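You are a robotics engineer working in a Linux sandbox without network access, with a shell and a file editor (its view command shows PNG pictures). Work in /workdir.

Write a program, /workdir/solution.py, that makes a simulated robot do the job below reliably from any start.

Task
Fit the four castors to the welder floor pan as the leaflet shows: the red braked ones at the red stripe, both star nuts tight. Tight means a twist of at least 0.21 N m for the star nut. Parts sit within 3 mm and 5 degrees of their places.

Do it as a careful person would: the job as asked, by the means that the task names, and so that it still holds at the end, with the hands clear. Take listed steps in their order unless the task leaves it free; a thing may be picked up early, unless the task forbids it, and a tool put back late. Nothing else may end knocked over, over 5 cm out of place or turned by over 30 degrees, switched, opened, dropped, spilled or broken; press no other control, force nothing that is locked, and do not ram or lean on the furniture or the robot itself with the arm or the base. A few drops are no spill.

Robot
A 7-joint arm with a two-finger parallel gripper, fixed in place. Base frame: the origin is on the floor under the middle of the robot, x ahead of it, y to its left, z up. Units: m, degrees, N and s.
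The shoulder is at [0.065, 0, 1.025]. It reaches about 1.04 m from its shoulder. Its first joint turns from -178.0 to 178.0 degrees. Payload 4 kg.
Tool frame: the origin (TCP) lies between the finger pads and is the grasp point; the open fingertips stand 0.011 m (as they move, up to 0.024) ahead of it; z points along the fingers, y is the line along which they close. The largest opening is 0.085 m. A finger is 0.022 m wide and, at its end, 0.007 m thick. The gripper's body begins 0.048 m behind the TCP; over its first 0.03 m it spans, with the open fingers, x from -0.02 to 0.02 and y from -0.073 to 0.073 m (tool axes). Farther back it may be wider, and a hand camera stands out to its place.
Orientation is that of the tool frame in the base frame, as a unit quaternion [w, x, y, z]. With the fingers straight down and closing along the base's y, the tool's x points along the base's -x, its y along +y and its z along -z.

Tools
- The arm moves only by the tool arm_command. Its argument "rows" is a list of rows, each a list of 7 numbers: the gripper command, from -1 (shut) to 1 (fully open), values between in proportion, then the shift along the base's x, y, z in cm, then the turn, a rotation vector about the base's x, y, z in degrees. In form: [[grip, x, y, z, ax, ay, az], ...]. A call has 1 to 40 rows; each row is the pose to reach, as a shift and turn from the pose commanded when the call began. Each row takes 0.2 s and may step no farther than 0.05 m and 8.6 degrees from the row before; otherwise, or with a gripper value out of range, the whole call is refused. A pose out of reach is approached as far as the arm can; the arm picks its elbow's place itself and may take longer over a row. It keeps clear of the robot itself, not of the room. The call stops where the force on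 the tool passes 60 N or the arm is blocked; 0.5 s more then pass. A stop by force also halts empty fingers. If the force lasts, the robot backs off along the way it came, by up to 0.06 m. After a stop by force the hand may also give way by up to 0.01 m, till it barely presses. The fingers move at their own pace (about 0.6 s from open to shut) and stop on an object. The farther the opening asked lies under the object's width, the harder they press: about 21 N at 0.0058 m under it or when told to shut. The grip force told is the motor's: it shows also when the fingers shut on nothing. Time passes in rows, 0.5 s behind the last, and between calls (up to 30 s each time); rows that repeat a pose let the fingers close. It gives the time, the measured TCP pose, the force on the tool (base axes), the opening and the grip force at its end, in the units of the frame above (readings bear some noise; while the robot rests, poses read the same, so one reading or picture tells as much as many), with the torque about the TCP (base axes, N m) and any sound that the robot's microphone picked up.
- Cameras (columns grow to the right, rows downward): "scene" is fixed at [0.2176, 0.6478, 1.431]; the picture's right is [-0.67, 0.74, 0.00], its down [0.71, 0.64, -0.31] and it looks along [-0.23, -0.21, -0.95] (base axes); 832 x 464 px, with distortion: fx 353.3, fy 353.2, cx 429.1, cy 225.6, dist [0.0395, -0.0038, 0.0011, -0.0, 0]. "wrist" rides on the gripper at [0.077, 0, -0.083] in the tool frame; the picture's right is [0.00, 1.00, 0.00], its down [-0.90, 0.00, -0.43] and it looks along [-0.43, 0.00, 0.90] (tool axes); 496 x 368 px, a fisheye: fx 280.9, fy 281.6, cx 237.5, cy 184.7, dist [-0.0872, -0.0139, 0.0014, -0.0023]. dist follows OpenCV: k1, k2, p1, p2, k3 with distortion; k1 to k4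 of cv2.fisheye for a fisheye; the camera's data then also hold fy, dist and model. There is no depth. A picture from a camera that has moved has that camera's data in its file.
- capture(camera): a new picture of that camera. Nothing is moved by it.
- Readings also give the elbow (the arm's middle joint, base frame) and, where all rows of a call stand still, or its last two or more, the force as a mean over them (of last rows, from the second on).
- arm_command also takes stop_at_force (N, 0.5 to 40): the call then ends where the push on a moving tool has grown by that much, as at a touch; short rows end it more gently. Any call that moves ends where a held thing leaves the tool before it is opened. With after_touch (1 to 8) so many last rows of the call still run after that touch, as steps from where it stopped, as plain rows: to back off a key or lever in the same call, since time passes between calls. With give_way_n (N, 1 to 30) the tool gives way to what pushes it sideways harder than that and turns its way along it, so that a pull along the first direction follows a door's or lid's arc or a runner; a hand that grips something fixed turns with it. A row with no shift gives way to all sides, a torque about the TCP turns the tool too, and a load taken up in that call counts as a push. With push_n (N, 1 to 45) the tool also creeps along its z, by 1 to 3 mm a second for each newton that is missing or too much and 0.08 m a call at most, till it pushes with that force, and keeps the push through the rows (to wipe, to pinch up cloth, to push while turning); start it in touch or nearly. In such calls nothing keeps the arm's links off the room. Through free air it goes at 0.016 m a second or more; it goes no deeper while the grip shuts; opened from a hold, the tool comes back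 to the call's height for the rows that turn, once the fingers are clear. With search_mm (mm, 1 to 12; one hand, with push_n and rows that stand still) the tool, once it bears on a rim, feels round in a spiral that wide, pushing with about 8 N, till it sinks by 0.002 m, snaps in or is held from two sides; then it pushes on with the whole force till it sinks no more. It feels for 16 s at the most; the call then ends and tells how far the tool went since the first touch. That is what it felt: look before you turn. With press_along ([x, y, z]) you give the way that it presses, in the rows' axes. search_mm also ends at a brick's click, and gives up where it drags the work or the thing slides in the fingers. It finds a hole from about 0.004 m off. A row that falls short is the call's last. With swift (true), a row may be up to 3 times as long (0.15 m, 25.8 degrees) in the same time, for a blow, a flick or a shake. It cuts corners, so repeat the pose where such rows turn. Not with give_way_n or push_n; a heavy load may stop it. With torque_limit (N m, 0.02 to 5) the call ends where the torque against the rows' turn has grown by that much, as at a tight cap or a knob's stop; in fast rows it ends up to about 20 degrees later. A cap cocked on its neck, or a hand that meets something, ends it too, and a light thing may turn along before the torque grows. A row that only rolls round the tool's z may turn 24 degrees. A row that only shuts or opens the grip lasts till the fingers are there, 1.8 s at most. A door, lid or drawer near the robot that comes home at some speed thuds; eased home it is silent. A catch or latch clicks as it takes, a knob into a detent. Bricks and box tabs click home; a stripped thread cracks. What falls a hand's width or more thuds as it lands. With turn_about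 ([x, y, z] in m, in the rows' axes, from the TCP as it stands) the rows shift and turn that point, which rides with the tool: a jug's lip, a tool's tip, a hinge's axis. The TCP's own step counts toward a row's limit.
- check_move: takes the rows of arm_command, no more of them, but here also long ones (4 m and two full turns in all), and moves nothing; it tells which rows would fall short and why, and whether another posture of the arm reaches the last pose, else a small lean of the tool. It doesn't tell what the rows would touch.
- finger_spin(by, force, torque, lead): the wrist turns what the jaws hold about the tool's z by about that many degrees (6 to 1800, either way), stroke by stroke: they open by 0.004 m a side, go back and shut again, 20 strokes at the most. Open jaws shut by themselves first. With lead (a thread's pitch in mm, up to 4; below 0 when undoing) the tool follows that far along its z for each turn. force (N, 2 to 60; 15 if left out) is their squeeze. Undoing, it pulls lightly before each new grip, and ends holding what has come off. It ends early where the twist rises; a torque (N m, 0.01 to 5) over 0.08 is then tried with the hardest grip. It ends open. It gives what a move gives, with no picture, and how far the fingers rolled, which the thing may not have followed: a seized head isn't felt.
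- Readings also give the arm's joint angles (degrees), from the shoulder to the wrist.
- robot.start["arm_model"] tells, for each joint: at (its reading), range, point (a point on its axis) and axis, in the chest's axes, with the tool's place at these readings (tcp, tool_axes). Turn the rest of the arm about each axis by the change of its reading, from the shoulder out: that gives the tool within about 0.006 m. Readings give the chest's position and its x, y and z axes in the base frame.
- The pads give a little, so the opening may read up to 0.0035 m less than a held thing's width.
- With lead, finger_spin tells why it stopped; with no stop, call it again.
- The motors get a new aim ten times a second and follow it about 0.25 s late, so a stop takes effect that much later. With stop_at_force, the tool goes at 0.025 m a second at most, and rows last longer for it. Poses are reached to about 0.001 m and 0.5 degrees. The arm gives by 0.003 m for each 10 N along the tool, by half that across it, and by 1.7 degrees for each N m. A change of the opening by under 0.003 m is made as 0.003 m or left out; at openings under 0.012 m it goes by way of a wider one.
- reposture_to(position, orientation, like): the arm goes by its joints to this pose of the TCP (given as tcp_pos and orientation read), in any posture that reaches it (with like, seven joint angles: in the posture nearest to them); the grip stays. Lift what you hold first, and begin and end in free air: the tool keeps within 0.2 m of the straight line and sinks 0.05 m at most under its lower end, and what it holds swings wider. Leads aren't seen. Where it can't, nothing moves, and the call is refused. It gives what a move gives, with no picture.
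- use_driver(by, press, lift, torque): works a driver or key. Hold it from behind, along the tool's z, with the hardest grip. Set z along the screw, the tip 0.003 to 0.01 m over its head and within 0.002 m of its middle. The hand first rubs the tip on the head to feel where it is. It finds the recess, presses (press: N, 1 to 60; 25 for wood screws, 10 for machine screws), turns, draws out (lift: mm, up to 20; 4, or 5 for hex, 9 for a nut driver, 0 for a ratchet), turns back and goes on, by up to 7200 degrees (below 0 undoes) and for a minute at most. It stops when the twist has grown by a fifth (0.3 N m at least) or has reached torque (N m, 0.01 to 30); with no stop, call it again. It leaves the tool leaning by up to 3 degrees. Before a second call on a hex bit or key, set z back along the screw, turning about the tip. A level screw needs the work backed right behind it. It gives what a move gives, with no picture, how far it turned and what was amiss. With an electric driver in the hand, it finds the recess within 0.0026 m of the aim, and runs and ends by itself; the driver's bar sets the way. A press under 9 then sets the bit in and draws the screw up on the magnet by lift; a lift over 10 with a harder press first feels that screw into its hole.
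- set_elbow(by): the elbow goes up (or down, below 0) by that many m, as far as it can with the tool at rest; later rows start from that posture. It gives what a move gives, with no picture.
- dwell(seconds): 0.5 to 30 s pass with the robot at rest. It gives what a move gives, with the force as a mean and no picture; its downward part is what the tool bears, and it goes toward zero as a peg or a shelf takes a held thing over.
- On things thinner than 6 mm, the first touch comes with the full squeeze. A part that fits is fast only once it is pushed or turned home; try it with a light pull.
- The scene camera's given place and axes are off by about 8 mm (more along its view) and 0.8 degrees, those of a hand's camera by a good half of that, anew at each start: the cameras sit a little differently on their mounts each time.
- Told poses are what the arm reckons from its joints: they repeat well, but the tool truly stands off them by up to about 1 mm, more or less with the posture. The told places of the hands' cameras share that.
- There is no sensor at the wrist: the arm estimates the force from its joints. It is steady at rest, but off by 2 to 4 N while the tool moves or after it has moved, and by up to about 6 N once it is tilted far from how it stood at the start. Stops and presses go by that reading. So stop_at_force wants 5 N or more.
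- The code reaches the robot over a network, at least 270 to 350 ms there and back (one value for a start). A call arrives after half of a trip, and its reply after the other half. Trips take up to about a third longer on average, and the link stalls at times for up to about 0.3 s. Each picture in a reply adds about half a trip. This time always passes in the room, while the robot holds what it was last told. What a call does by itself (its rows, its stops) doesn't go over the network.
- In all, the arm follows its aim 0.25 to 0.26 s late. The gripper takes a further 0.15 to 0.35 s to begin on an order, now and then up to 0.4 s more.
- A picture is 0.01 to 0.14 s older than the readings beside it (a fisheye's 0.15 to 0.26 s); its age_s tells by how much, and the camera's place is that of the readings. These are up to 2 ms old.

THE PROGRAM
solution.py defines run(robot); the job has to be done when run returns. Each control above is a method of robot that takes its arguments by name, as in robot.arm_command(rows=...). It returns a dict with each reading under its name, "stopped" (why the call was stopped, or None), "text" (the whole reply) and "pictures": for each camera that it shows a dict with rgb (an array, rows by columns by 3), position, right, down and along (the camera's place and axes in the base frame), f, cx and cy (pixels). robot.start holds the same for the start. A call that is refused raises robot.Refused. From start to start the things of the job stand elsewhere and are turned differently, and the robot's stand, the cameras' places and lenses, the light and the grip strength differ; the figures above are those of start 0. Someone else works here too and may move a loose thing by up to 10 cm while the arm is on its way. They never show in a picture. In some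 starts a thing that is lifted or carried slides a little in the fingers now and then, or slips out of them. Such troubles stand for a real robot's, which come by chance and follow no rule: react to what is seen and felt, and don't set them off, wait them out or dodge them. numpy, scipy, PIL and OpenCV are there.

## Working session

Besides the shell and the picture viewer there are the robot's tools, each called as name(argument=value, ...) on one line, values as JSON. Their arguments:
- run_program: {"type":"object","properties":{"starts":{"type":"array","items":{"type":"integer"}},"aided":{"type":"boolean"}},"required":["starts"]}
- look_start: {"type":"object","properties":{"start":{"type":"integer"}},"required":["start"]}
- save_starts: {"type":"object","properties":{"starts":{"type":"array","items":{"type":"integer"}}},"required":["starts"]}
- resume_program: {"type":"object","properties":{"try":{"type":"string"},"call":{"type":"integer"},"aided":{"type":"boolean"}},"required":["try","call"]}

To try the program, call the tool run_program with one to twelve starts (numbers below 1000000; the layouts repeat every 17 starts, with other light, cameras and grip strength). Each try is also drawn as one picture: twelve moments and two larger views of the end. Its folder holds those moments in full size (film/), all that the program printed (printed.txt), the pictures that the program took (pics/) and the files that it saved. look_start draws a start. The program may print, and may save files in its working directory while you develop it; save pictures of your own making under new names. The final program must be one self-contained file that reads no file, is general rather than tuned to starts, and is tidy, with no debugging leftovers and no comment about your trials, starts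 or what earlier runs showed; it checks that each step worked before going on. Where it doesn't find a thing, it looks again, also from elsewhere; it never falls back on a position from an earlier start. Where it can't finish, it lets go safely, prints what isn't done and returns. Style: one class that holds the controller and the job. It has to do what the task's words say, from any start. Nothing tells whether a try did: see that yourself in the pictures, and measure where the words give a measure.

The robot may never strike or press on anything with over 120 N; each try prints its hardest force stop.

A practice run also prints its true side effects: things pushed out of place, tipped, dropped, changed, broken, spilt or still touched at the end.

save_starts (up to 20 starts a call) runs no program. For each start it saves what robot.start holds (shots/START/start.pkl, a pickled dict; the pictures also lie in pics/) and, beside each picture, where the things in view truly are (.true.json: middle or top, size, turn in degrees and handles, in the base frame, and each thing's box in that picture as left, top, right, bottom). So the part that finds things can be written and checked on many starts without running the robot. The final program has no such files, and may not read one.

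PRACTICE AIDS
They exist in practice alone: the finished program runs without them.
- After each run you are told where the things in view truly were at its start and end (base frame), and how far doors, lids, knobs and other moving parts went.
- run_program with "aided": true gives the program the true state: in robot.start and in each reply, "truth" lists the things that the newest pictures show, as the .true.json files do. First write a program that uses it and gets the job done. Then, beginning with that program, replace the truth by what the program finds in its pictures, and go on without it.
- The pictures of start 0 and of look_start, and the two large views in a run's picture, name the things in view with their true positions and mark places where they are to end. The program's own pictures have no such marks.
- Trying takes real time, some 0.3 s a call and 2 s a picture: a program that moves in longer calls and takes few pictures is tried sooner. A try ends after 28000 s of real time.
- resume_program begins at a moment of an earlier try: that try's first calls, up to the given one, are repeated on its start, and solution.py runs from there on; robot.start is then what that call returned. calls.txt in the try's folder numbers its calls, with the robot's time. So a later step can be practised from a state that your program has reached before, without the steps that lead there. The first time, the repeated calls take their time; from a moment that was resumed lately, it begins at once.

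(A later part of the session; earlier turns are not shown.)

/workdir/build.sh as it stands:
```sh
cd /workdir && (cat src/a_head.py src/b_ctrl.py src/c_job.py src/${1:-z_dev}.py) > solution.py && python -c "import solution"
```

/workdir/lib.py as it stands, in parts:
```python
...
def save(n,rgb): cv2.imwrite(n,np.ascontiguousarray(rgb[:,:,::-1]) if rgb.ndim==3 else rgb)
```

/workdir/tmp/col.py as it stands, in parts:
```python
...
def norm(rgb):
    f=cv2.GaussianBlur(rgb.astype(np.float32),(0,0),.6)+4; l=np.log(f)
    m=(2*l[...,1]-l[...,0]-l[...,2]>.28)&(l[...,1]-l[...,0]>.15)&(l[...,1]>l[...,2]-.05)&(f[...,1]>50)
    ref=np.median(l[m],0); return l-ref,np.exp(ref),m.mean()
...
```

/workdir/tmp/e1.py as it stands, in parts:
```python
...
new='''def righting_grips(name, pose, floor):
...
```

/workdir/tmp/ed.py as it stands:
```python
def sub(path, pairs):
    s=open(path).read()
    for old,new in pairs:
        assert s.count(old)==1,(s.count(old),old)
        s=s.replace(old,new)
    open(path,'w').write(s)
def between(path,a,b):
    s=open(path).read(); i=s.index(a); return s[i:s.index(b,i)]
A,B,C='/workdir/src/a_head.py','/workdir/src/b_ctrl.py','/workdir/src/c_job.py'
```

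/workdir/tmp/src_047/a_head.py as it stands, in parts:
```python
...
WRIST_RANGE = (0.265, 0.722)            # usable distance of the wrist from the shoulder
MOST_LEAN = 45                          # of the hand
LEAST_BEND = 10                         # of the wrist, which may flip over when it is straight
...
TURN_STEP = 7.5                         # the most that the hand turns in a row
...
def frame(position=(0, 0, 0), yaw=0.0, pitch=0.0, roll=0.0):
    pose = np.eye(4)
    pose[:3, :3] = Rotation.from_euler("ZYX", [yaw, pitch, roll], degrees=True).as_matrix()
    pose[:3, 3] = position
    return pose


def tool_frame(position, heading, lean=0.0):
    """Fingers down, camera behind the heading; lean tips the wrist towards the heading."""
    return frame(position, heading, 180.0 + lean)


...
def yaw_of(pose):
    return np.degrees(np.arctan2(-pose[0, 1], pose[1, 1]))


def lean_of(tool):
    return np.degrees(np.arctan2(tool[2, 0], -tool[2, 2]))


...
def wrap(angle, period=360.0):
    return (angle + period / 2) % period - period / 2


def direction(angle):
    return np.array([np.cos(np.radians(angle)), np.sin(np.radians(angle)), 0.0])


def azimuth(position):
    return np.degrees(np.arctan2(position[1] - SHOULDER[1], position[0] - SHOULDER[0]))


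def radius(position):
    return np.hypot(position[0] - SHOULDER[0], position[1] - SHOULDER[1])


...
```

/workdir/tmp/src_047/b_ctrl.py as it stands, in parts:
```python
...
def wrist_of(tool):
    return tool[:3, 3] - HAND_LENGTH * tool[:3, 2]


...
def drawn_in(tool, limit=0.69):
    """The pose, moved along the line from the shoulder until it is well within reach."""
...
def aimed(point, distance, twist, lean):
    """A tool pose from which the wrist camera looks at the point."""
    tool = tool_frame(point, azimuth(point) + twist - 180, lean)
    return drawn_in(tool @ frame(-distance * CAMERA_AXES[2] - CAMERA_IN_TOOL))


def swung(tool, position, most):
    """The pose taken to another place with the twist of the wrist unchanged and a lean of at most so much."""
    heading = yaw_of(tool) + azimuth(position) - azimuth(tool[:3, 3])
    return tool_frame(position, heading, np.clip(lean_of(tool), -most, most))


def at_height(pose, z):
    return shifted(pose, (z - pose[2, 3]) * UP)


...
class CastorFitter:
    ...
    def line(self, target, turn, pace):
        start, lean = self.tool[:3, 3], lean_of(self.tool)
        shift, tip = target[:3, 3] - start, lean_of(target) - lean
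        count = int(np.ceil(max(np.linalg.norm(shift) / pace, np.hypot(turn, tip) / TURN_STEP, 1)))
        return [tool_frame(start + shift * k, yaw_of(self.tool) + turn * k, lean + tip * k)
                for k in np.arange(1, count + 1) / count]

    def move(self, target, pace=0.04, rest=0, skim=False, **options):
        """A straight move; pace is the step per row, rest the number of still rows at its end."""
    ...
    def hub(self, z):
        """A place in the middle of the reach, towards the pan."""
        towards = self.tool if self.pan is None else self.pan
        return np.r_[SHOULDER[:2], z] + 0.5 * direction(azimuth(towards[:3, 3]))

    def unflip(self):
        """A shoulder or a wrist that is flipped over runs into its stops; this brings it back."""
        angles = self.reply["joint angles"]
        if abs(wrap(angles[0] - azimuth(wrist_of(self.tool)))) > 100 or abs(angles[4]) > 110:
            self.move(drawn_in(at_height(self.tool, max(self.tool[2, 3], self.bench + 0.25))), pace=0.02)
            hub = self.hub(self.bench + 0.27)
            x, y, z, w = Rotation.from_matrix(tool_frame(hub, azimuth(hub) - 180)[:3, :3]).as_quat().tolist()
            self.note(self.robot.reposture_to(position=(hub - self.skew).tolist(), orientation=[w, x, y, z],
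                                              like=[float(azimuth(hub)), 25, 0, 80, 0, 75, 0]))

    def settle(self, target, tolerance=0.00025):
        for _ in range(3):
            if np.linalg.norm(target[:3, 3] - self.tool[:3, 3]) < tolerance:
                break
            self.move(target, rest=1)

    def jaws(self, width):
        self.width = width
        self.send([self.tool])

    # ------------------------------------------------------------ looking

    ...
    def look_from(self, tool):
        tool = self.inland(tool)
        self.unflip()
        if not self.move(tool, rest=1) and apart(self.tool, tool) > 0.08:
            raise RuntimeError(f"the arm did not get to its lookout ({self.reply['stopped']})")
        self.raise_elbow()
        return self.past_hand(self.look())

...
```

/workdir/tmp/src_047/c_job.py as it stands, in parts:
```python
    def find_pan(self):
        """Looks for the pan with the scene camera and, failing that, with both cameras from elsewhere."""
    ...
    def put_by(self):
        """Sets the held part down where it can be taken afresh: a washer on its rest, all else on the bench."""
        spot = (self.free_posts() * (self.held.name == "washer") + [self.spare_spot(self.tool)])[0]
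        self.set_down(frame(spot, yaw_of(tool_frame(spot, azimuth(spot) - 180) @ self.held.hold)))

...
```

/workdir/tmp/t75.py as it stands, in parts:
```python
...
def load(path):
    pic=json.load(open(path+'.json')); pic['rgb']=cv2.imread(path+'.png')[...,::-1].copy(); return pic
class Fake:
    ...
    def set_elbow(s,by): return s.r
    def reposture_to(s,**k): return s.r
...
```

```bash
cd /workdir; ls runs/047_start240/film runs/049_start240/film; python - <<'EOF'
from PIL import Image
import glob
a=Image.open('runs/047_start240/pics/000_scene.png').convert('RGB'); b=Image.open('runs/047_start240/pics/006_scene.png').convert('RGB')
fs=sorted(glob.glob('runs/049_start240/film/*'))
ims=[a,b]+[Image.open(f).convert('RGB').resize(a.size) for f in fs[3:11:2]]
W,H=a.size
m=Image.new('RGB',(2*W,3*H))
for i,im in enumerate(ims): m.paste(im,((i%2)*W,(i//2)*H))
m.save('tmp/m.png')
EOF
cat runs/047_start240/pics/000_scene.json
```

```text
runs/047_start240/film:
00_0s.png
01_7s.png
02_8s.png
03_16s.png
04_19s.png
05_25s.png
06_29s.png
07_35s.png
08_39s.png
09_45s.png
10_48s.png
11_54s.png

runs/049_start240/film:
00_0s.png
01_0s.png
02_0s.png
03_0s.png
04_0s.png
05_1s.png
06_1s.png
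07_16s.png
08_16s.png
09_16s.png
10_17s.png
11_17s.png
{"position": [0.0553, 0.6484, 1.4321], "right": [-0.2947, -0.9556, 0.0], "down": [-0.8153, 0.2515, -0.5216], "along": [0.4984, -0.1537, -0.8532], "f": 299.1, "cx": 429.1, "cy": 225.6, "fy": 299.1, "dist": [0.0395, -0.0038, 0.0011, -0.0, 0], "model": "radial", "age_s": 0.121}
```

View /workdir/tmp/m.png

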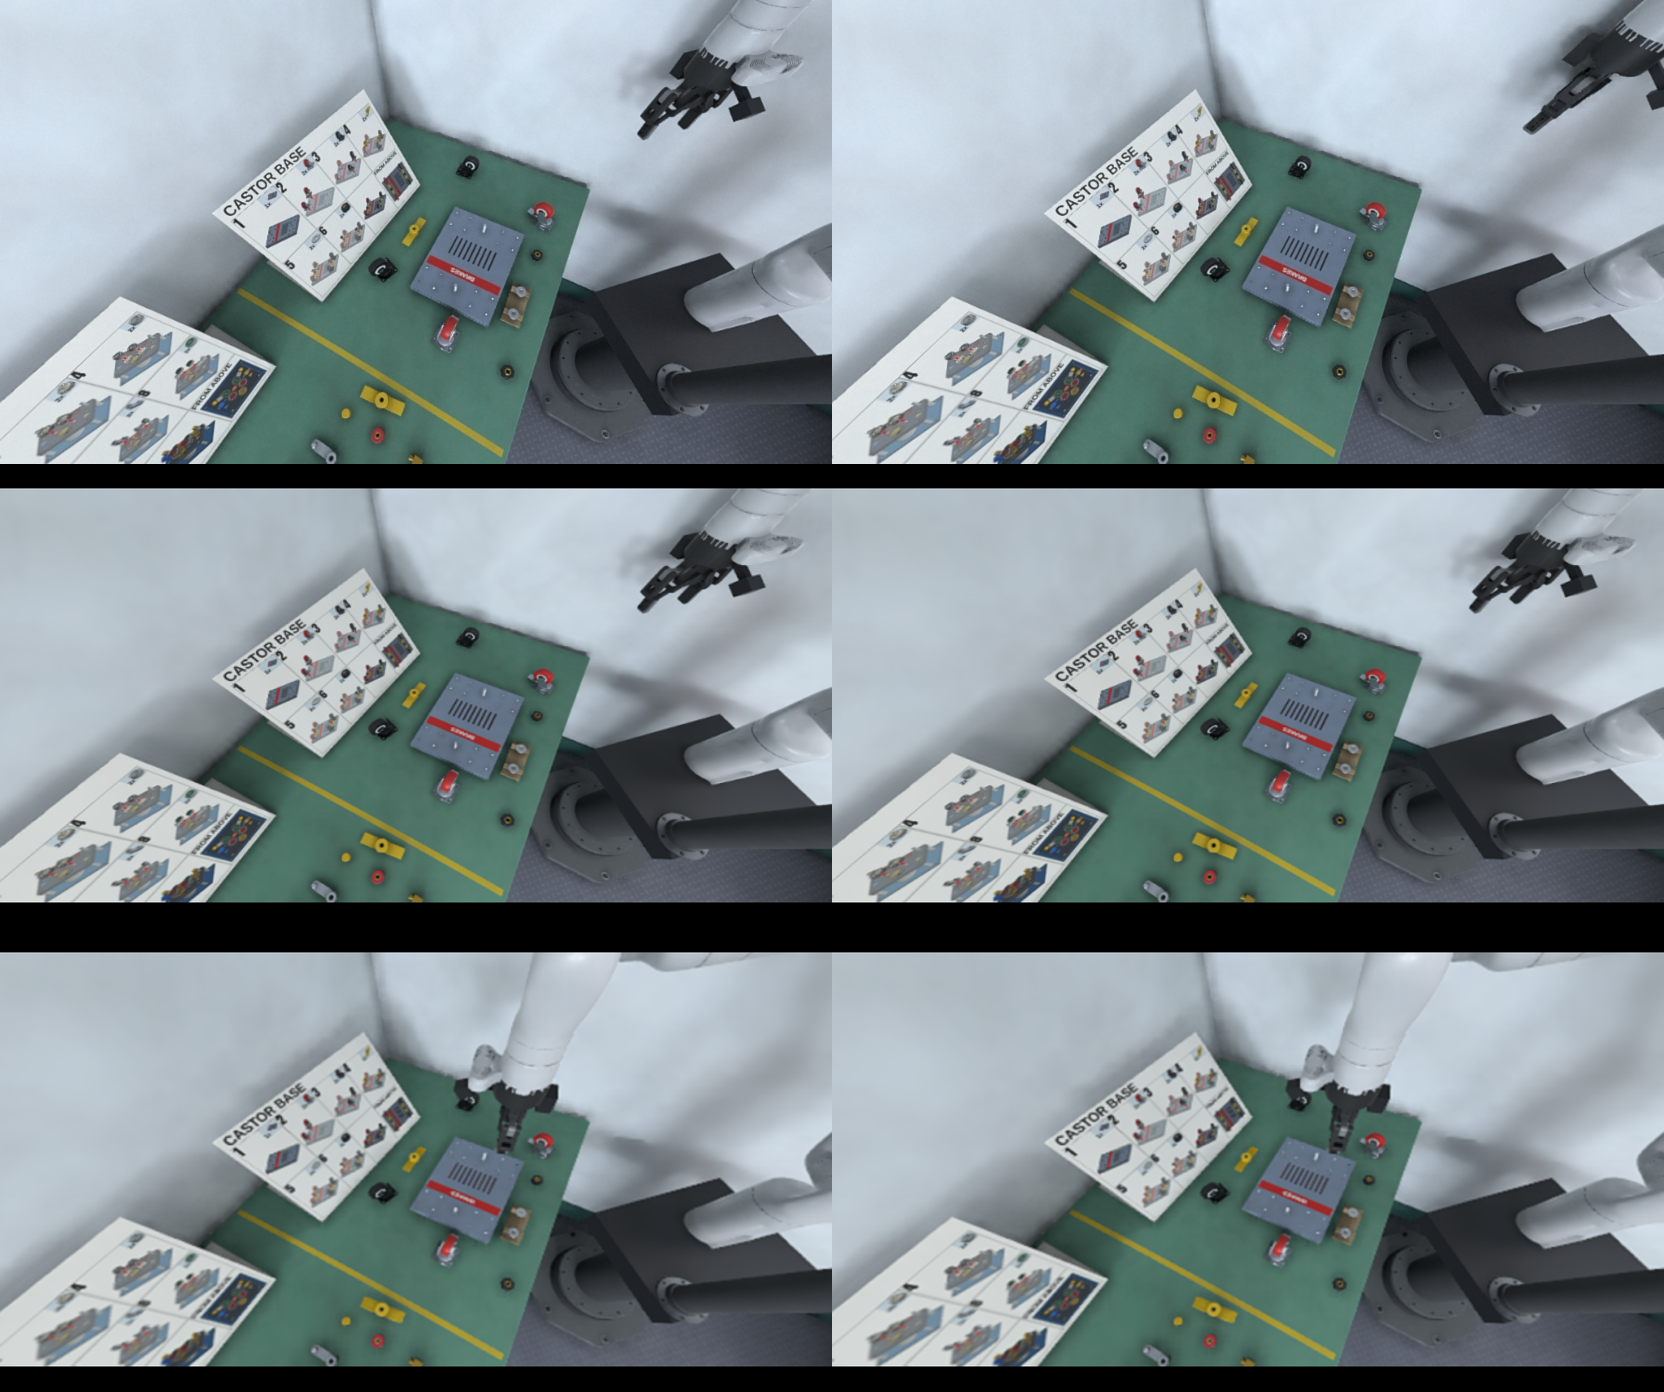

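```bash
cd /workdir; python - <<'EOF'
import json,numpy as np,cv2
c=json.load(open('runs/047_start240/pics/000_scene.json'))
K=np.array([[c['f'],0,c['cx']],[0,c['fy'],c['cy']],[0,0,1]])
A=np.array([c['right'],c['down'],c['along']])
def hit(u,v,z):
    n=cv2.undistortPoints(np.array([[[u,v]]],float),K,np.array(c['dist'],float))[0,0]
    d=np.r_[n,1]@A
    p=np.array(c['position'])
    return (p+d*(z-p[2])/d[2]).round(3)
for z in (0.70,0.74,0.76):
    print(z,'mast',hit(680,386,z),'edges',hit(680,372,z),hit(682,403,z),'arm base',hit(712,305,z))
EOF
sed -n 260,300p src/a_head.py >/dev/null; grep -n "hub(" src/*.py | grep -v z_
```

```text
0.7 mast [-0.051  0.128  0.7  ] edges [-0.029  0.109  0.7  ] [-0.077  0.146  0.7  ] arm base [ 0.07  -0.067  0.7  ]
0.74 mast [-0.045  0.156  0.74 ] edges [-0.024  0.138  0.74 ] [-0.069  0.174  0.74 ] arm base [ 0.069 -0.028  0.74 ]
0.76 mast [-0.042  0.171  0.76 ] edges [-0.022  0.153  0.76 ] [-0.066  0.187  0.76 ] arm base [ 0.069 -0.008  0.76 ]
src/b_ctrl.py:234:    def hub(self, z):
src/b_ctrl.py:244:            hub = self.hub(self.bench + 0.27)
src/c_job.py:389:            stops[1:1] = [swung(pose, self.hub(pose[2, 3]), 15) for pose in stops]
```

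```bash
cd /workdir/tmp && cat > e81.py <<'EOF'
from ed import *
sub(A,[('''def tool_frame(position, heading, lean=0.0):
    """Fingers down, camera behind the heading; lean tips the wrist towards the heading."""
    return frame(position, heading, 180.0 + lean)
''','''def tool_frame(position, heading, lean=0.0, roll=0.0):
    """Fingers down, camera behind the heading; lean tips the wrist towards the heading, roll to the side."""
    return frame(position, heading, roll=roll) @ frame(pitch=180.0 + lean)
'''),
('''MOST_LEAN = 45 ''','''TUCKED = 0.31                           # distance of the hand from the first joint with the upper arm upright
MOST_LEAN = 45 ''')])
sub(B,[('''        start, lean = self.tool[:3, 3], lean_of(self.tool)
''','''        start, lean, roll = self.tool[:3, 3], lean_of(self.tool), np.degrees(np.arcsin(self.tool[2, 1]))
'''),
('''np.hypot(turn, tip) / TURN_STEP, 1)))
        return [tool_frame(start + shift * k, yaw_of(self.tool) + turn * k, lean + tip * k)
''','''np.linalg.norm([turn, tip, roll]) / TURN_STEP, 1)))
        return [tool_frame(start + shift * k, yaw_of(self.tool) + turn * k, lean + tip * k, roll * (1 - k))
'''),
('''    def hub(self, z):
        """A place in the middle of the reach, towards the pan."""
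''','''    def hub(self, z, reach=0.5):
        """A place in easy reach, towards the pan."""
'''),
('+ 0.5 * direction(azimuth(towards','+ reach * direction(azimuth(towards'),
(between(B,'    def unflip(self):','    def settle('),'''    def unflip(self):
        """A shoulder or a wrist that is flipped over runs into its stops; this brings it back.

        The shoulder is turned over with the upper arm upright, so that it stays clear of the robot's mast."""
        angles = self.reply["joint angles"]
        shoulder = abs(wrap(angles[0] - azimuth(wrist_of(self.tool)))) > 100
        if not shoulder and abs(angles[4]) <= 110:
            return
        self.move(drawn_in(at_height(self.tool, max(self.tool[2, 3], self.bench + 0.25))), pace=0.02)
        spot = self.hub(self.bench + 0.27, TUCKED if shoulder else 0.5)
        goal = tool_frame(spot, azimuth(spot) - 180)
        if shoulder:
            self.move(goal, pace=0.02)
            self.note(self.robot.set_elbow(by=0.3))
            if abs(self.reply["joint angles"][1]) > 10:
                return
        x, y, z, w = Rotation.from_matrix(goal[:3, :3]).as_quat().tolist()
        self.note(self.robot.reposture_to(position=(spot - self.skew).tolist(), orientation=[w, x, y, z],
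                                          like=[float(azimuth(spot)), 5 if shoulder else 25, 0, 90, 0, 75, 0]))

''')])
EOF
python e81.py; cd ..; cat > src/z_test.py <<'EOF'


def run(robot):
    class Dev(CastorFitter):
        def note(self, reply):
            super().note(reply)
            print(reply["time_s"], reply["tcp_pos"], reply["joint angles"], reply["elbow"], reply["stopped"], [l for l in reply["text"].split("\n") if "press" in l or "lean" in l or "elbow " in l])
    f = Dev(robot)
    f.find_pan()
    f.unflip()
    f.look_from(aimed(f.pan[:3, 3], 0.30, 130, 5))
EOF
sh build.sh z_test; awk 'length>120' src/[abc]*.py
```

```text
(no output)
```

resume_program(try="047_start240", call=1)

```text
start 240: the program crashed; ended at 29 s after 16 calls; force stops 0; side effects: none; picture: runs/051_start240/film.png
truly, at the start (base frame, m): welder floor pan middle [0.326, 0.466, 0.756], turned -44.0 degrees; braked castor middle [0.379, 0.226, 0.732], turned 32.0 degrees; braked castor middle [0.17, 0.584, 0.732], turned -47.0 degrees; clamp bar middle [0.095, 0.744, 0.739], turned 142.0 degrees; wide washer middle [0.171, 0.421, 0.746], turned -43.0 degrees; plain castor middle [0.371, 0.678, 0.732], turned 115.0 degrees; plain castor middle [0.617, 0.365, 0.732], turned -133.0 degrees; clamp bar middle [0.456, 0.576, 0.739], turned -137.0 degrees; wide washer middle [0.213, 0.381, 0.746], turned -43.0 degrees; star nut middle [0.067, 0.482, 0.736], turned -167.0 degrees; star nut middle [0.29, 0.295, 0.736], turned -157.0 degrees; braked castor wheel middle [0.391, 0.234, 0.771], turned to -0.0 degrees (shut 0.0, open 360.0); braked castor fork middle [0.383, 0.229, 0.752], turned to 0.0 degrees (shut 0.0, open 360.0); braked castor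 pedal middle [0.408, 0.245, 0.742], turned to -0.0 degrees (shut 0.0, open 24.0); plain castor wheel middle [0.607, 0.355, 0.771], turned to -0.0 degrees (shut 0.0, open 360.0)
truly, at the end (base frame, m): welder floor pan middle [0.326, 0.466, 0.756], turned -44.0 degrees; braked castor middle [0.379, 0.226, 0.732], turned 32.0 degrees; braked castor middle [0.17, 0.584, 0.732], turned -47.0 degrees; clamp bar middle [0.095, 0.744, 0.739], turned 142.0 degrees; wide washer middle [0.171, 0.421, 0.746], turned -43.0 degrees; plain castor middle [0.371, 0.678, 0.732], turned 115.0 degrees; plain castor middle [0.617, 0.365, 0.732], turned -133.0 degrees; clamp bar middle [0.456, 0.576, 0.739], turned -137.0 degrees; wide washer middle [0.213, 0.381, 0.746], turned -43.0 degrees; star nut middle [0.067, 0.482, 0.736], turned -167.0 degrees; star nut middle [0.29, 0.295, 0.736], turned -157.0 degrees; braked castor wheel middle [0.391, 0.234, 0.771], turned to -0.0 degrees (shut 0.0, open 360.0); braked castor fork middle [0.383, 0.229, 0.752], turned to 0.0 degrees (shut 0.0, open 360.0); washer rest middle [0.192, 0.401, 0.737], turned -43.0 degrees; braked castor pedal middle [0.408, 0.245, 0.742], turned to -0.0 degrees (shut 0.0, open 24.0); braked castor wheel middle [0.18, 0.574, 0.771], turned to -0.0 degrees (shut 0.0, open 360.0)
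truly, parts that move: braked castor wheel turns from 0 (shut) to 360 (open) degrees: -0 at the start, -0 to -0 on the way, -0 at the end; braked castor fork turns from 0 (shut) to 360 (open) degrees: 0 at the start, 0 to 0 on the way, 0 at the end; braked castor pedal turns from 0 (shut) to 24 (open) degrees: -0 at the start, -0 to -0 on the way, -0 at the end; plain castor wheel turns from 0 (shut) to 360 (open) degrees: -0 at the start, -0 to -0 on the way, -0 at the end; braked castor wheel turns from 0 (shut) to 360 (open) degrees: -0 at the start, -0 to -0 on the way, -0 at the end; braked castor wheel turns from 0 (shut) to 360 (open) degrees: -0 at the start, -0 to -0 on the way, -0 at the end
0.2 [0.3706, 0.069, 1.0181] [-103.6, -33.6, -77.8, 106.9, -33.1, 82.3, -147.0] [0.1059, 0.2339, 1.372] None []
4.5 [0.3705, 0.0692, 1.0181] [-103.6, -33.5, -77.8, 106.9, -33.1, 82.4, -147.0] [0.1059, 0.2339, 1.372] None []
6.7 [0.3429, 0.1062, 1.0149] [-89.6, -23.7, -82.6, 109.5, -24.4, 75.2, -120.8] [0.048, 0.1748, 1.4079] None []
7.9 [0.3428, 0.1065, 1.0148] [-89.0, -21.0, -85.0, 109.5, -22.0, 73.6, -124.1] [0.0461, 0.1568, 1.415] None []
11.0 [0.3145, 0.1436, 1.0114] [-81.3, -31.9, -73.9, 111.5, -31.1, 79.9, -73.9] [0.0161, 0.223, 1.3789] None []
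12.4 [0.3147, 0.1437, 1.0113] [-80.5, -29.8, -75.3, 111.5, -29.5, 78.4, -76.5] [0.0151, 0.2101, 1.387] None []
15.8 [0.2862, 0.1808, 1.0079] [-82.0, -49.7, -61.4, 112.3, -42.2, 95.4, -17.7] [0.0061, 0.3198, 1.293] None []
17.0 [0.2864, 0.1807, 1.0079] [-82.1, -49.7, -61.4, 112.3, -42.2, 95.4, -17.9] [0.007, 0.3199, 1.2928] None []
19.0 [0.2582, 0.2184, 1.004] [-79.3, -59.1, -55.1, 112.3, -46.8, 104.8, 27.6] [-0.015, 0.3562, 1.2369] None []
20.2 [0.2585, 0.2181, 1.0041] [-79.4, -59.0, -55.1, 112.3, -46.7, 104.8, 27.4] [-0.015, 0.3562, 1.2369] None []
22.4 [0.2429, 0.2397, 1.0026] [-80.1, -65.7, -50.3, 111.5, -49.4, 113.0, 55.2] [-0.0142, 0.3779, 1.194] None []
23.5 [0.2429, 0.2396, 1.0025] [-80.2, -65.7, -50.2, 111.5, -49.4, 113.0, 55.1] [-0.013, 0.3792, 1.1942] None []
24.6 [0.2429, 0.2396, 1.0026] [-80.2, -65.7, -50.2, 111.5, -49.4, 113.0, 55.1] [-0.013, 0.3792, 1.1942] None []
25.9 [0.236, 0.2484, 1.0018] [-80.2, -68.1, -48.2, 111.3, -50.3, 116.0, 65.9] [-0.014, 0.385, 1.1771] None []
27.1 [0.2361, 0.2482, 1.0019] [-80.3, -68.1, -48.3, 111.3, -50.3, 116.0, 65.9] [-0.0139, 0.3851, 1.1778] None []
29.0 [0.2494, 0.2921, 0.9842] [-80.6, -71.2, -52.1, 107.8, -58.3, 117.3, 91.9] [-0.0129, 0.393, 1.155] None []
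Traceback (most recent call last):
  File "solution.py", line 1743, in run
    f.look_from(aimed(f.pan[:3, 3], 0.30, 130, 5))
    ~~~~~~~~~~~^^^^^^^^^^^^^^^^^^^^^^^^^^^^^^^^^^^
  File "solution.py", line 974, in look_from
    raise RuntimeError(f"the arm did not get to its lookout ({self.reply['stopped']})")
RuntimeError: the arm did not get to its lookout (None)
```

```bash
cd /workdir/tmp && cat > e82.py <<'EOF'
from ed import *
sub(B,[(between(B,'    def unflip(self):','    def settle('),'''    def unflip(self):
        """A shoulder or a wrist that is flipped over runs into its stops; this brings it back."""
        angles = self.reply["joint angles"]
        shoulder = abs(wrap(angles[0] - azimuth(wrist_of(self.tool)))) > 100
        if shoulder or abs(angles[4]) > 110:
            self.move(drawn_in(at_height(self.tool, max(self.tool[2, 3], self.bench + 0.25))), pace=0.02)
            goal = self.tuck_in() if shoulder else facing_out(self.hub(self.bench + 0.27))
            x, y, z, w = Rotation.from_matrix(goal[:3, :3]).as_quat().tolist()
            self.note(self.robot.reposture_to(position=(goal[:3, 3] - self.skew).tolist(), orientation=[w, x, y, z],
                                              like=[float(azimuth(goal[:3, 3])), 15, 0, 90, 0, 75, 0]))

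    def tuck_in(self):
        """Raises the elbow out in the open and stands the upper arm upright, where it can spin clear of the mast."""
        here, hub = self.tool[:3, 3], self.hub(self.bench + 0.27)
        outside = swung(self.tool, here + (radius(hub) - radius(here)) * direction(azimuth(hub)), 0)
        for stop in (outside, facing_out(hub), facing_out(self.hub(hub[2], TUCKED))):
            self.move(stop, pace=0.02)
            self.note(self.robot.set_elbow(by=0.3))
        if abs(self.reply["joint angles"][1]) > 10:
            raise RuntimeError("the upper arm could not be stood upright")
        return stop

'''),
('''def at_height(pose, z):''','''def facing_out(position):
    """The hand upright at this place, with its wrist untwisted."""
    return tool_frame(position, azimuth(position) - 180)


def at_height(pose, z):''')])
sub(C,[('yaw_of(tool_frame(spot, azimuth(spot) - 180) @ self.held.hold)','yaw_of(facing_out(spot) @ self.held.hold)')])
EOF
python e82.py; cd ..; sh build.sh z_test; awk 'length>120' src/[abc]*.py
```

```text
(no output)
```

resume_program(try="047_start240", call=1)

```text
start 240: the program ran to its end; ended at 51 s after 23 calls; force stops 0; side effects: none; picture: runs/052_start240/film.png
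truly, at the start (base frame, m): welder floor pan middle [0.326, 0.466, 0.756], turned -44.0 degrees; braked castor middle [0.379, 0.226, 0.732], turned 32.0 degrees; braked castor middle [0.17, 0.584, 0.732], turned -47.0 degrees; clamp bar middle [0.095, 0.744, 0.739], turned 142.0 degrees; wide washer middle [0.171, 0.421, 0.746], turned -43.0 degrees; plain castor middle [0.371, 0.678, 0.732], turned 115.0 degrees; plain castor middle [0.617, 0.365, 0.732], turned -133.0 degrees; clamp bar middle [0.456, 0.576, 0.739], turned -137.0 degrees; wide washer middle [0.213, 0.381, 0.746], turned -43.0 degrees; star nut middle [0.067, 0.482, 0.736], turned -167.0 degrees; star nut middle [0.29, 0.295, 0.736], turned -157.0 degrees; braked castor wheel middle [0.391, 0.234, 0.771], turned to -0.0 degrees (shut 0.0, open 360.0); braked castor fork middle [0.383, 0.229, 0.752], turned to 0.0 degrees (shut 0.0, open 360.0); braked castor pedal middle [0.408, 0.245, 0.742], turned to -0.0 degrees (shut 0.0, open 24.0); plain castor wheel middle [0.607, 0.355, 0.771], turned to -0.0 degrees (shut 0.0, open 360.0)
truly, at the end (base frame, m): welder floor pan middle [0.326, 0.466, 0.756], turned -44.0 degrees; braked castor middle [0.379, 0.226, 0.732], turned 32.0 degrees; braked castor middle [0.17, 0.584, 0.732], turned -47.0 degrees; clamp bar middle [0.095, 0.744, 0.739], turned 142.0 degrees; wide washer middle [0.171, 0.421, 0.746], turned -43.0 degrees; plain castor middle [0.371, 0.678, 0.732], turned 115.0 degrees; plain castor middle [0.617, 0.365, 0.732], turned -133.0 degrees; clamp bar middle [0.456, 0.576, 0.739], turned -137.0 degrees; wide washer middle [0.213, 0.381, 0.746], turned -43.0 degrees; star nut middle [0.067, 0.482, 0.736], turned -167.0 degrees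; star nut middle [0.29, 0.295, 0.736], turned -157.0 degrees; washer rest middle [0.192, 0.401, 0.737], turned -43.0 degrees; braked castor wheel middle [0.18, 0.574, 0.771], turned to -0.0 degrees (shut 0.0, open 360.0); braked castor pedal middle [0.194, 0.559, 0.742], turned to -0.0 degrees (shut 0.0, open 24.0); braked castor fork middle [0.174, 0.58, 0.752], turned to 0.0 degrees (shut 0.0, open 360.0); braked castor wheel middle [0.391, 0.234, 0.771], turned to -0.0 degrees (shut 0.0, open 360.0)
truly, parts that move: braked castor wheel turns from 0 (shut) to 360 (open) degrees: -0 at the start, -0 to -0 on the way, -0 at the end; braked castor fork turns from 0 (shut) to 360 (open) degrees: 0 at the start, 0 to 0 on the way, 0 at the end; braked castor pedal turns from 0 (shut) to 24 (open) degrees: -0 at the start, -0 to -0 on the way, -0 at the end; plain castor wheel turns from 0 (shut) to 360 (open) degrees: -0 at the start, -0 to -0 on the way, -0 at the end; plain castor fork turns from 0 (shut) to 360 (open) degrees: 0 at the start, 0 to 0 on the way, 0 at the end; braked castor wheel turns from 0 (shut) to 360 (open) degrees: -0 at the start, -0 to -0 on the way, -0 at the end; braked castor wheel turns from 0 (shut) to 360 (open) degrees: -0 at the start, -0 to -0 on the way, -0 at the end
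0.2 [0.3706, 0.069, 1.0181] [-103.6, -33.6, -77.8, 106.9, -33.1, 82.3, -147.0] [0.1059, 0.2339, 1.372] None []
4.7 [0.3705, 0.0692, 1.0181] [-103.6, -33.5, -77.8, 106.9, -33.1, 82.4, -147.0] [0.1059, 0.2339, 1.372] None []
7.6 [0.465, 0.23, 1.0181] [-111.0, -44.6, -95.9, 81.1, -44.1, 92.3, -152.2] [0.156, 0.2848, 1.3199] None []
10.2 [0.4646, 0.2302, 1.018] [-129.4, -26.4, -142.7, 82.0, -16.0, 77.1, -175.5] [0.1681, 0.1578, 1.4] None []
12.3 [0.4355, 0.2707, 1.0146] [-124.2, -25.7, -144.5, 83.1, -15.1, 76.0, -137.3] [0.1501, 0.164, 1.4019] None []
13.9 [0.4356, 0.2705, 1.0145] [-131.5, -24.0, -156.1, 83.4, -9.8, 74.7, -142.0] [0.1621, 0.1411, 1.408] None []
16.0 [0.4055, 0.3117, 1.0111] [-120.4, -25.6, -148.3, 83.2, -13.6, 75.2, -100.3] [0.1391, 0.1678, 1.403] None []
17.6 [0.4058, 0.3105, 1.0106] [-126.9, -24.2, -158.3, 83.6, -9.2, 74.1, -104.3] [0.15, 0.15, 1.4081] None []
19.7 [0.3758, 0.3513, 1.0073] [-114.9, -26.7, -148.7, 82.2, -14.1, 75.2, -62.2] [0.1249, 0.181, 1.3991] None []
21.2 [0.3762, 0.351, 1.0076] [-122.4, -25.0, -160.5, 82.5, -8.6, 74.0, -67.0] [0.1407, 0.1619, 1.405] None []
23.3 [0.3473, 0.3916, 1.0033] [-110.6, -28.3, -150.2, 80.0, -14.0, 75.4, -23.6] [0.1149, 0.1961, 1.3941] None []
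24.9 [0.3466, 0.3914, 1.0037] [-116.9, -26.9, -160.7, 80.4, -8.9, 74.3, -28.1] [0.131, 0.179, 1.399] None []
27.0 [0.3178, 0.4318, 0.9997] [-104.3, -31.2, -147.4, 76.7, -16.5, 76.7, 16.7] [0.0981, 0.2179, 1.383] None []
28.5 [0.318, 0.4318, 0.9998] [-110.6, -29.6, -158.4, 77.0, -10.8, 75.3, 12.0] [0.117, 0.2031, 1.3899] None []
31.9 [0.2211, 0.2678, 1.0] [-102.6, -4.4, -155.5, 111.3, -2.1, 64.4, 7.6] [0.0508, 0.0379, 1.4439] None []
33.0 [0.2213, 0.268, 0.9998] [-102.7, -4.6, -155.5, 111.1, -2.1, 64.5, 7.7] [0.0511, 0.0399, 1.4438] None []
40.5 [0.2213, 0.2676, 1.0002] [42.0, 4.7, -17.9, 111.0, 1.5, 64.7, -0.8] [0.0877, 0.017, 1.4441] None []
42.6 [0.2466, 0.3293, 0.9738] [42.5, 14.7, -21.2, 104.8, 5.1, 60.4, 37.8] [0.141, 0.066, 1.432] None []
44.7 [0.2719, 0.3906, 0.9474] [38.4, 26.9, -30.1, 94.9, 11.1, 61.2, 75.4] [0.2109, 0.1121, 1.401] None []
46.3 [0.2721, 0.3903, 0.9477] [45.9, 25.0, -18.7, 95.2, 5.1, 60.5, 80.8] [0.186, 0.122, 1.407] None []
48.6 [0.298, 0.4517, 0.9222] [43.6, 39.0, -28.6, 79.3, 14.2, 68.9, 117.2] [0.2538, 0.1769, 1.3539] None []
50.0 [0.2978, 0.4513, 0.9217] [47.4, 37.6, -21.4, 79.6, 9.3, 68.0, 120.9] [0.2371, 0.184, 1.3591] None []
```

```bash
cd /workdir/tmp && cat > e83.py <<'EOF'
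from ed import *
sub(B,[('''        outside = swung(self.tool, here + (radius(hub) - radius(here)) * direction(azimuth(hub)), 0)
        for stop in (outside, facing_out(hub), facing_out(self.hub(hub[2], TUCKED))):
''','''        outside = here + (radius(hub) - radius(here)) * direction(azimuth(hub))
        middle = (outside + hub) / 2
        inside = middle + (TUCKED - radius(middle)) * direction(azimuth(middle))
        for stop in (swung(self.tool, outside, 0), facing_out(middle), facing_out(inside)):
'''),
('''        return stop
''','''        return facing_out(inside)
'''),
('''    def hub(self, z, reach=0.5):
        """A place in easy reach, towards the pan."""
''','''    def hub(self, z):
        """A place in the middle of the reach, towards the pan."""
'''),
('+ reach * direction(azimuth(towards','+ 0.5 * direction(azimuth(towards')])
EOF
python e83.py; cd ..; sh build.sh z_test; awk 'length>120' src/[abc]*.py
```

```text
(no output)
```

resume_program(try="047_start240", call=1)

```text
start 240: the program ran to its end; ended at 52 s after 24 calls; force stops 0; side effects: none; picture: runs/053_start240/film.png
truly, at the start (base frame, m): welder floor pan middle [0.326, 0.466, 0.756], turned -44.0 degrees; braked castor middle [0.379, 0.226, 0.732], turned 32.0 degrees; braked castor middle [0.17, 0.584, 0.732], turned -47.0 degrees; clamp bar middle [0.095, 0.744, 0.739], turned 142.0 degrees; wide washer middle [0.171, 0.421, 0.746], turned -43.0 degrees; plain castor middle [0.371, 0.678, 0.732], turned 115.0 degrees; plain castor middle [0.617, 0.365, 0.732], turned -133.0 degrees; clamp bar middle [0.456, 0.576, 0.739], turned -137.0 degrees; wide washer middle [0.213, 0.381, 0.746], turned -43.0 degrees; star nut middle [0.067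, 0.482, 0.736], turned -167.0 degrees; star nut middle [0.29, 0.295, 0.736], turned -157.0 degrees; braked castor wheel middle [0.391, 0.234, 0.771], turned to -0.0 degrees (shut 0.0, open 360.0); braked castor fork middle [0.383, 0.229, 0.752], turned to 0.0 degrees (shut 0.0, open 360.0); braked castor pedal middle [0.408, 0.245, 0.742], turned to -0.0 degrees (shut 0.0, open 24.0); plain castor wheel middle [0.607, 0.355, 0.771], turned to -0.0 degrees (shut 0.0, open 360.0)
truly, at the end (base frame, m): welder floor pan middle [0.326, 0.466, 0.756], turned -44.0 degrees; braked castor middle [0.379, 0.226, 0.732], turned 32.0 degrees; braked castor middle [0.17, 0.584, 0.732], turned -47.0 degrees; clamp bar middle [0.095, 0.744, 0.739], turned 142.0 degrees; wide washer middle [0.171, 0.421, 0.746], turned -43.0 degrees; plain castor middle [0.371, 0.678, 0.732], turned 115.0 degrees; plain castor middle [0.617, 0.365, 0.732], turned -133.0 degrees; clamp bar middle [0.456, 0.576, 0.739], turned -137.0 degrees; wide washer middle [0.213, 0.381, 0.746], turned -43.0 degrees; star nut middle [0.067, 0.482, 0.736], turned -167.0 degrees; star nut middle [0.29, 0.295, 0.736], turned -157.0 degrees; washer rest middle [0.192, 0.401, 0.737], turned -43.0 degrees; braked castor wheel middle [0.18, 0.574, 0.771], turned to -0.0 degrees (shut 0.0, open 360.0); braked castor pedal middle [0.194, 0.559, 0.742], turned to -0.0 degrees (shut 0.0, open 24.0); braked castor fork middle [0.174, 0.58, 0.752], turned to 0.0 degrees (shut 0.0, open 360.0); braked castor wheel middle [0.391, 0.234, 0.771], turned to -0.0 degrees (shut 0.0, open 360.0)
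truly, parts that move: braked castor wheel turns from 0 (shut) to 360 (open) degrees: -0 at the start, -0 to -0 on the way, -0 at the end; braked castor fork turns from 0 (shut) to 360 (open) degrees: 0 at the start, 0 to 0 on the way, 0 at the end; braked castor pedal turns from 0 (shut) to 24 (open) degrees: -0 at the start, -0 to -0 on the way, -0 at the end; plain castor wheel turns from 0 (shut) to 360 (open) degrees: -0 at the start, -0 to -0 on the way, -0 at the end; plain castor fork turns from 0 (shut) to 360 (open) degrees: 0 at the start, 0 to 0 on the way, 0 at the end; braked castor wheel turns from 0 (shut) to 360 (open) degrees: -0 at the start, -0 to -0 on the way, -0 at the end; braked castor wheel turns from 0 (shut) to 360 (open) degrees: -0 at the start, -0 to -0 on the way, -0 at the end
.3706, 0.069, 1.0181] [-103.6, -33.6, -77.8, 106.9, -33.1, 82.3, -147.0] [0.1059, 0.2339, 1.372] None []
4.9 [0.3705, 0.0692, 1.0181] [-103.6, -33.5, -77.8, 106.9, -33.1, 82.4, -147.0] [0.1059, 0.2339, 1.372] None []
7.9 [0.4645, 0.2297, 1.0179] [-110.9, -44.7, -95.7, 81.2, -44.2, 92.4, -152.2] [0.156, 0.2848, 1.3189] None []
10.5 [0.4645, 0.2302, 1.0179] [-128.9, -26.6, -141.9, 82.0, -16.4, 77.2, -175.2] [0.167, 0.1602, 1.399] None []
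12.6 [0.4492, 0.2519, 1.0166] [-127.0, -25.8, -144.4, 82.7, -15.1, 76.3, -134.6] [0.1591, 0.1591, 1.4018] None []
14.1 [0.4492, 0.2519, 1.0165] [-134.3, -24.0, -156.0, 83.0, -9.8, 75.1, -139.4] [0.1689, 0.1371, 1.408] None []
16.2 [0.433, 0.2737, 1.014] [-126.3, -25.1, -148.6, 83.2, -13.3, 75.5, -94.7] [0.1529, 0.156, 1.404] None []
17.9 [0.4333, 0.2729, 1.014] [-136.3, -23.2, -164.2, 83.7, -6.5, 74.1, -100.8] [0.169, 0.1281, 1.411] None []
20.0 [0.4176, 0.2951, 1.012] [-123.4, -25.2, -149.3, 83.4, -13.0, 75.1, -53.6] [0.1459, 0.1611, 1.4039] None []
21.7 [0.4176, 0.2953, 1.0122] [-133.3, -23.3, -164.7, 83.8, -6.3, 73.7, -59.7] [0.162, 0.135, 1.4099] None []
23.8 [0.4015, 0.3169, 1.01] [-120.2, -25.5, -149.4, 83.3, -13.1, 74.8, -12.4] [0.138, 0.168, 1.4032] None []
25.4 [0.4015, 0.3165, 1.0102] [-127.0, -24.0, -160.1, 83.6, -8.3, 73.8, -16.6] [0.15, 0.1488, 1.4079] None []
27.1 [0.3913, 0.3313, 1.0092] [-118.7, -25.7, -150.3, 82.8, -12.9, 74.8, 14.9] [0.1341, 0.171, 1.4019] None []
28.8 [0.3916, 0.331, 1.009] [-128.5, -24.0, -165.6, 83.2, -6.1, 73.5, 8.9] [0.1531, 0.1461, 1.409] None []
31.3 [0.2819, 0.2212, 1.0092] [-107.1, -4.8, -145.1, 109.5, -3.0, 66.4, 8.5] [0.0551, 0.0422, 1.4438] None []
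32.5 [0.2819, 0.2213, 1.0091] [-107.1, -4.9, -145.1, 109.4, -3.1, 66.6, 8.6] [0.0551, 0.0431, 1.4439] None []
39.6 [0.2823, 0.2209, 1.0092] [25.6, 4.2, -20.0, 109.8, 1.3, 66.2, -0.7] [0.0879, 0.0072, 1.4452] None []
41.7 [0.2867, 0.29, 0.9828] [28.7, 13.4, -27.5, 105.4, 6.2, 61.6, 30.6] [0.1459, 0.0401, 1.435] None []
43.7 [0.2912, 0.3593, 0.9567] [30.8, 24.6, -34.4, 97.6, 12.6, 61.2, 63.6] [0.2109, 0.082, 1.409] None []
45.3 [0.2913, 0.3593, 0.9567] [38.1, 22.6, -23.6, 97.8, 7.1, 60.4, 68.6] [0.189, 0.094, 1.414] None []
47.4 [0.2964, 0.4287, 0.9301] [38.7, 36.2, -33.3, 84.5, 16.0, 66.8, 101.7] [0.256, 0.149, 1.366] None []
49.6 [0.2966, 0.4283, 0.9305] [58.2, 31.7, -0.5, 85.5, -4.0, 65.1, 118.4] [0.181, 0.1851, 1.3829] None []
51.1 [0.2969, 0.4516, 0.9214] [56.8, 35.8, -4.7, 80.3, -1.6, 67.3, 129.6] [0.1991, 0.2029, 1.3659] None []
```

resume_program(try="034_start120", call=1)

```text
start 120: the program ran to its end; ended at 51 s after 24 calls; force stops 0; side effects: none; picture: runs/054_start120/film.png
truly, at the start (base frame, m): welder floor pan middle [0.311, 0.513, 0.756], turned -49.0 degrees; braked castor middle [0.438, 0.366, 0.732], turned -150.0 degrees; braked castor middle [0.068, 0.612, 0.732], turned -106.0 degrees; clamp bar middle [0.169, 0.707, 0.739], turned 52.0 degrees; wide washer middle [0.179, 0.387, 0.746], turned -36.0 degrees; plain castor middle [0.242, 0.741, 0.732], turned -124.0 degrees; plain castor middle [0.514, 0.407, 0.732], turned 20.0 degrees; clamp bar middle [0.441, 0.194, 0.739], turned 179.0 degrees; wide washer middle [0.225, 0.353, 0.746], turned -36.0 degrees; star nut middle [0.083, 0.443, 0.736], turned 51.0 degrees; star nut middle [0.388, 0.28, 0.736], turned -24.0 degrees; braked castor wheel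 middle [0.426, 0.359, 0.771], turned to -0.0 degrees (shut 0.0, open 360.0); braked castor pedal middle [0.408, 0.349, 0.742], turned to -0.0 degrees (shut 0.0, open 24.0); braked castor fork middle [0.434, 0.363, 0.752], turned to 0.0 degrees (shut 0.0, open 360.0); washer rest middle [0.202, 0.37, 0.737], turned -36.0 degrees; plain castor wheel middle [0.528, 0.412, 0.771], turned to -0.0 degrees (shut 0.0, open 360.0)
truly, at the end (base frame, m): welder floor pan middle [0.311, 0.513, 0.756], turned -49.0 degrees; braked castor middle [0.438, 0.366, 0.732], turned -150.0 degrees; braked castor middle [0.068, 0.612, 0.732], turned -106.0 degrees; clamp bar middle [0.169, 0.707, 0.739], turned 52.0 degrees; wide washer middle [0.179, 0.387, 0.746], turned -36.0 degrees; plain castor middle [0.242, 0.741, 0.732], turned -124.0 degrees; plain castor middle [0.514, 0.407, 0.732], turned 20.0 degrees; clamp bar middle [0.441, 0.194, 0.739], turned 179.0 degrees; wide washer middle [0.225, 0.353, 0.746], turned -36.0 degrees; star nut middle [0.083, 0.443, 0.736], turned 51.0 degrees; star nut middle [0.388, 0.28, 0.736], turned -24.0 degrees; washer rest middle [0.202, 0.37, 0.737], turned -36.0 degrees; braked castor wheel middle [0.426, 0.359, 0.771], turned to -0.0 degrees (shut 0.0, open 360.0); plain castor wheel middle [0.234, 0.73, 0.771], turned to -0.0 degrees (shut 0.0, open 360.0); braked castor fork middle [0.434, 0.363, 0.752], turned to 0.0 degrees (shut 0.0, open 360.0); braked castor pedal middle [0.408, 0.349, 0.742], turned to -0.0 degrees (shut 0.0, open 24.0)
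truly, parts that move: braked castor wheel turns from 0 (shut) to 360 (open) degrees: -0 at the start, -0 to -0 on the way, -0 at the end; braked castor pedal turns from 0 (shut) to 24 (open) degrees: -0 at the start, -0 to -0 on the way, -0 at the end; braked castor fork turns from 0 (shut) to 360 (open) degrees: 0 at the start, 0 to 0 on the way, 0 at the end; plain castor wheel turns from 0 (shut) to 360 (open) degrees: -0 at the start, -0 to -0 on the way, -0 at the end; plain castor fork turns from 0 (shut) to 360 (open) degrees: 0 at the start, 0 to 0 on the way, 0 at the end; braked castor wheel turns from 0 (shut) to 360 (open) degrees: -0 at the start, -0 to -0 on the way, -0 at the end; braked castor wheel turns from 0 (shut) to 360 (open) degrees: -0 at the start, -0 to -0 on the way, -0 at the end
[0.3694, 0.0742, 1.0103] [-103.3, -34.7, -77.9, 107.9, -34.2, 81.9, -146.6] [0.106, 0.241, 1.3672] None []
5.8 [0.3693, 0.0742, 1.0102] [-103.3, -34.7, -77.9, 107.9, -34.2, 81.9, -146.6] [0.106, 0.241, 1.3672] None []
8.6 [0.4495, 0.2427, 1.0105] [-107.8, -45.0, -94.8, 83.5, -44.8, 91.5, -151.7] [0.1399, 0.2912, 1.318] None []
11.1 [0.4494, 0.2425, 1.0105] [-123.6, -27.0, -137.1, 84.2, -18.8, 76.2, -173.6] [0.154, 0.171, 1.3983] None []
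13.1 [0.4325, 0.2643, 1.0097] [-123.1, -25.6, -142.7, 84.8, -15.5, 75.0, -136.2] [0.147, 0.1639, 1.4031] None []
14.6 [0.4323, 0.2643, 1.0092] [-131.0, -23.6, -155.3, 85.2, -9.8, 73.5, -141.4] [0.1589, 0.1398, 1.409] None []
16.6 [0.4151, 0.2854, 1.008] [-123.0, -24.5, -148.1, 85.4, -13.1, 74.0, -97.9] [0.142, 0.1578, 1.406] None []
18.2 [0.4148, 0.2852, 1.0079] [-133.2, -22.5, -163.8, 85.9, -6.4, 72.5, -104.1] [0.1589, 0.1309, 1.4131] None []
20.3 [0.397, 0.3076, 1.0072] [-119.4, -24.6, -148.0, 85.4, -13.4, 73.9, -57.8] [0.1329, 0.1641, 1.4061] None []
21.8 [0.3971, 0.3074, 1.0074] [-126.0, -23.2, -158.1, 85.6, -9.0, 72.9, -61.9] [0.145, 0.146, 1.411] None []
23.8 [0.3794, 0.3294, 1.0055] [-116.3, -25.0, -148.4, 85.1, -13.4, 73.8, -17.4] [0.1251, 0.1699, 1.4049] None []
25.3 [0.38, 0.3289, 1.0057] [-124.0, -23.4, -160.2, 85.4, -8.2, 72.7, -22.2] [0.1401, 0.1501, 1.41] None []
27.1 [0.3651, 0.3477, 1.0048] [-112.5, -25.5, -147.0, 84.8, -14.1, 73.6, 16.0] [0.1151, 0.1771, 1.4029] None []
28.6 [0.3652, 0.3471, 1.005] [-119.2, -23.9, -157.3, 85.1, -9.4, 72.5, 11.8] [0.1289, 0.16, 1.408] None []
31.0 [0.2682, 0.2343, 1.0054] [-104.1, -5.2, -145.4, 109.9, -3.3, 66.0, 9.0] [0.054, 0.0453, 1.444] None []
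32.3 [0.2686, 0.2345, 1.0053] [-104.2, -5.4, -145.4, 109.7, -3.4, 66.2, 9.0] [0.054, 0.0461, 1.443] None []
39.2 [0.2675, 0.2346, 1.0051] [27.7, 4.6, -22.0, 110.2, 1.8, 65.5, -1.2] [0.0899, 0.009, 1.444] None []
41.3 [0.2708, 0.3167, 0.9794] [31.6, 15.7, -30.0, 103.6, 7.8, 61.8, 28.6] [0.1579, 0.053, 1.4309] None []
43.3 [0.2742, 0.3993, 0.9554] [35.3, 28.6, -36.7, 92.6, 15.5, 63.5, 61.2] [0.2261, 0.109, 1.396] None []
44.8 [0.274, 0.399, 0.9556] [41.3, 26.5, -27.0, 93.0, 10.0, 62.4, 65.9] [0.2029, 0.118, 1.403] None []
46.8 [0.2772, 0.4812, 0.9296] [44.9, 41.2, -34.5, 75.9, 18.8, 70.9, 101.1] [0.259, 0.189, 1.3442] None []
48.6 [0.2771, 0.4809, 0.9297] [55.6, 37.4, -13.6, 76.7, 4.5, 68.6, 111.6] [0.208, 0.2073, 1.36] None []
50.0 [0.2777, 0.5082, 0.9217] [55.8, 42.4, -17.1, 69.5, 7.6, 72.5, 123.0] [0.224, 0.2299, 1.3368] None []
```

save_starts(starts=[1000,1001,1002,1003,1004,1005,1006,1007,1008,1009,1010,1011,1012,1013,1014,1015,1016,1017,1018,1019])

```text
shots/1000: start.pkl, pics/000_scene.true.json, pics/000_wrist.true.json
shots/1001: start.pkl, pics/000_scene.true.json, pics/000_wrist.true.json
shots/1002: start.pkl, pics/000_scene.true.json, pics/000_wrist.true.json
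shots/1003: start.pkl, pics/000_scene.true.json, pics/000_wrist.true.json
shots/1004: start.pkl, pics/000_scene.true.json, pics/000_wrist.true.json
shots/1005: start.pkl, pics/000_scene.true.json, pics/000_wrist.true.json
shots/1006: start.pkl, pics/000_scene.true.json, pics/000_wrist.true.json
shots/1007: start.pkl, pics/000_scene.true.json, pics/000_wrist.true.json
shots/1008: start.pkl, pics/000_scene.true.json, pics/000_wrist.true.json
shots/1009: start.pkl, pics/000_scene.true.json, pics/000_wrist.true.json
shots/1010: start.pkl, pics/000_scene.true.json, pics/000_wrist.true.json
shots/1011: start.pkl, pics/000_scene.true.json, pics/000_wrist.true.json
shots/1012: start.pkl, pics/000_scene.true.json, pics/000_wrist.true.json
shots/1013: start.pkl, pics/000_scene.true.json, pics/000_wrist.true.json
shots/1014: start.pkl, pics/000_scene.true.json, pics/000_wrist.true.json
shots/1015: start.pkl, pics/000_scene.true.json, pics/000_wrist.true.json
shots/1016: start.pkl, pics/000_scene.true.json, pics/000_wrist.true.json
shots/1017: start.pkl, pics/000_scene.true.json, pics/000_wrist.true.json
shots/1018: start.pkl, pics/000_scene.true.json, pics/000_wrist.true.json
shots/1019: start.pkl, pics/000_scene.true.json, pics/000_wrist.true.json
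```

```bash
cd /workdir; cat tmp/t78.py; grep -n -E " (2[5-9][0-9]|3[0-9][0-9])\.[0-9] s capture" runs/047_start244/calls.txt | awk '{printf "%s:%s ", $1,$2}'
```

```text
import sys,glob,cv2,numpy as np
def captures(run):
    t=[float(l.split()[1]) for l in open(f'/workdir/runs/{run}/calls.txt') if l.split()[-1]=='capture']
    p=sorted(glob.glob(f'/workdir/runs/{run}/pics/*.png'),key=lambda p:int(p.split('/')[-1].split('_')[0]))[2:]
    return list(zip(t,p))
run,t0,t1=sys.argv[1],float(sys.argv[2]),float(sys.argv[3]); cols=int(sys.argv[4]) if len(sys.argv)>4 else 3
ims=[]
for t,p in captures(run):
    if t0<=t<=t1 and 'wrist' in p:
        im=cv2.imread(p); cv2.putText(im,f'{t:.0f} {p.split("/")[-1]}',(5,15),0,0.5,(0,255,255),1); ims.append(im)
while len(ims)%cols: ims.append(np.zeros_like(ims[0]))
cv2.imwrite('m.png',np.vstack([np.hstack(ims[i:i+cols]) for i in range(0,len(ims),cols)]))
131:131:261.6 142:142:279.1 144:144:282.8 147:147:287.1 151:151:293.8 154:154:298.2 156:156:301.5 158:158:305.1 162:162:340.6 166:166:347.7 169:169:352.3 173:173:359.4 184:184:376.4 186:186:380.2 189:189:384.5 193:193:391.0 196:196:395.5 198:198:399.0 
```

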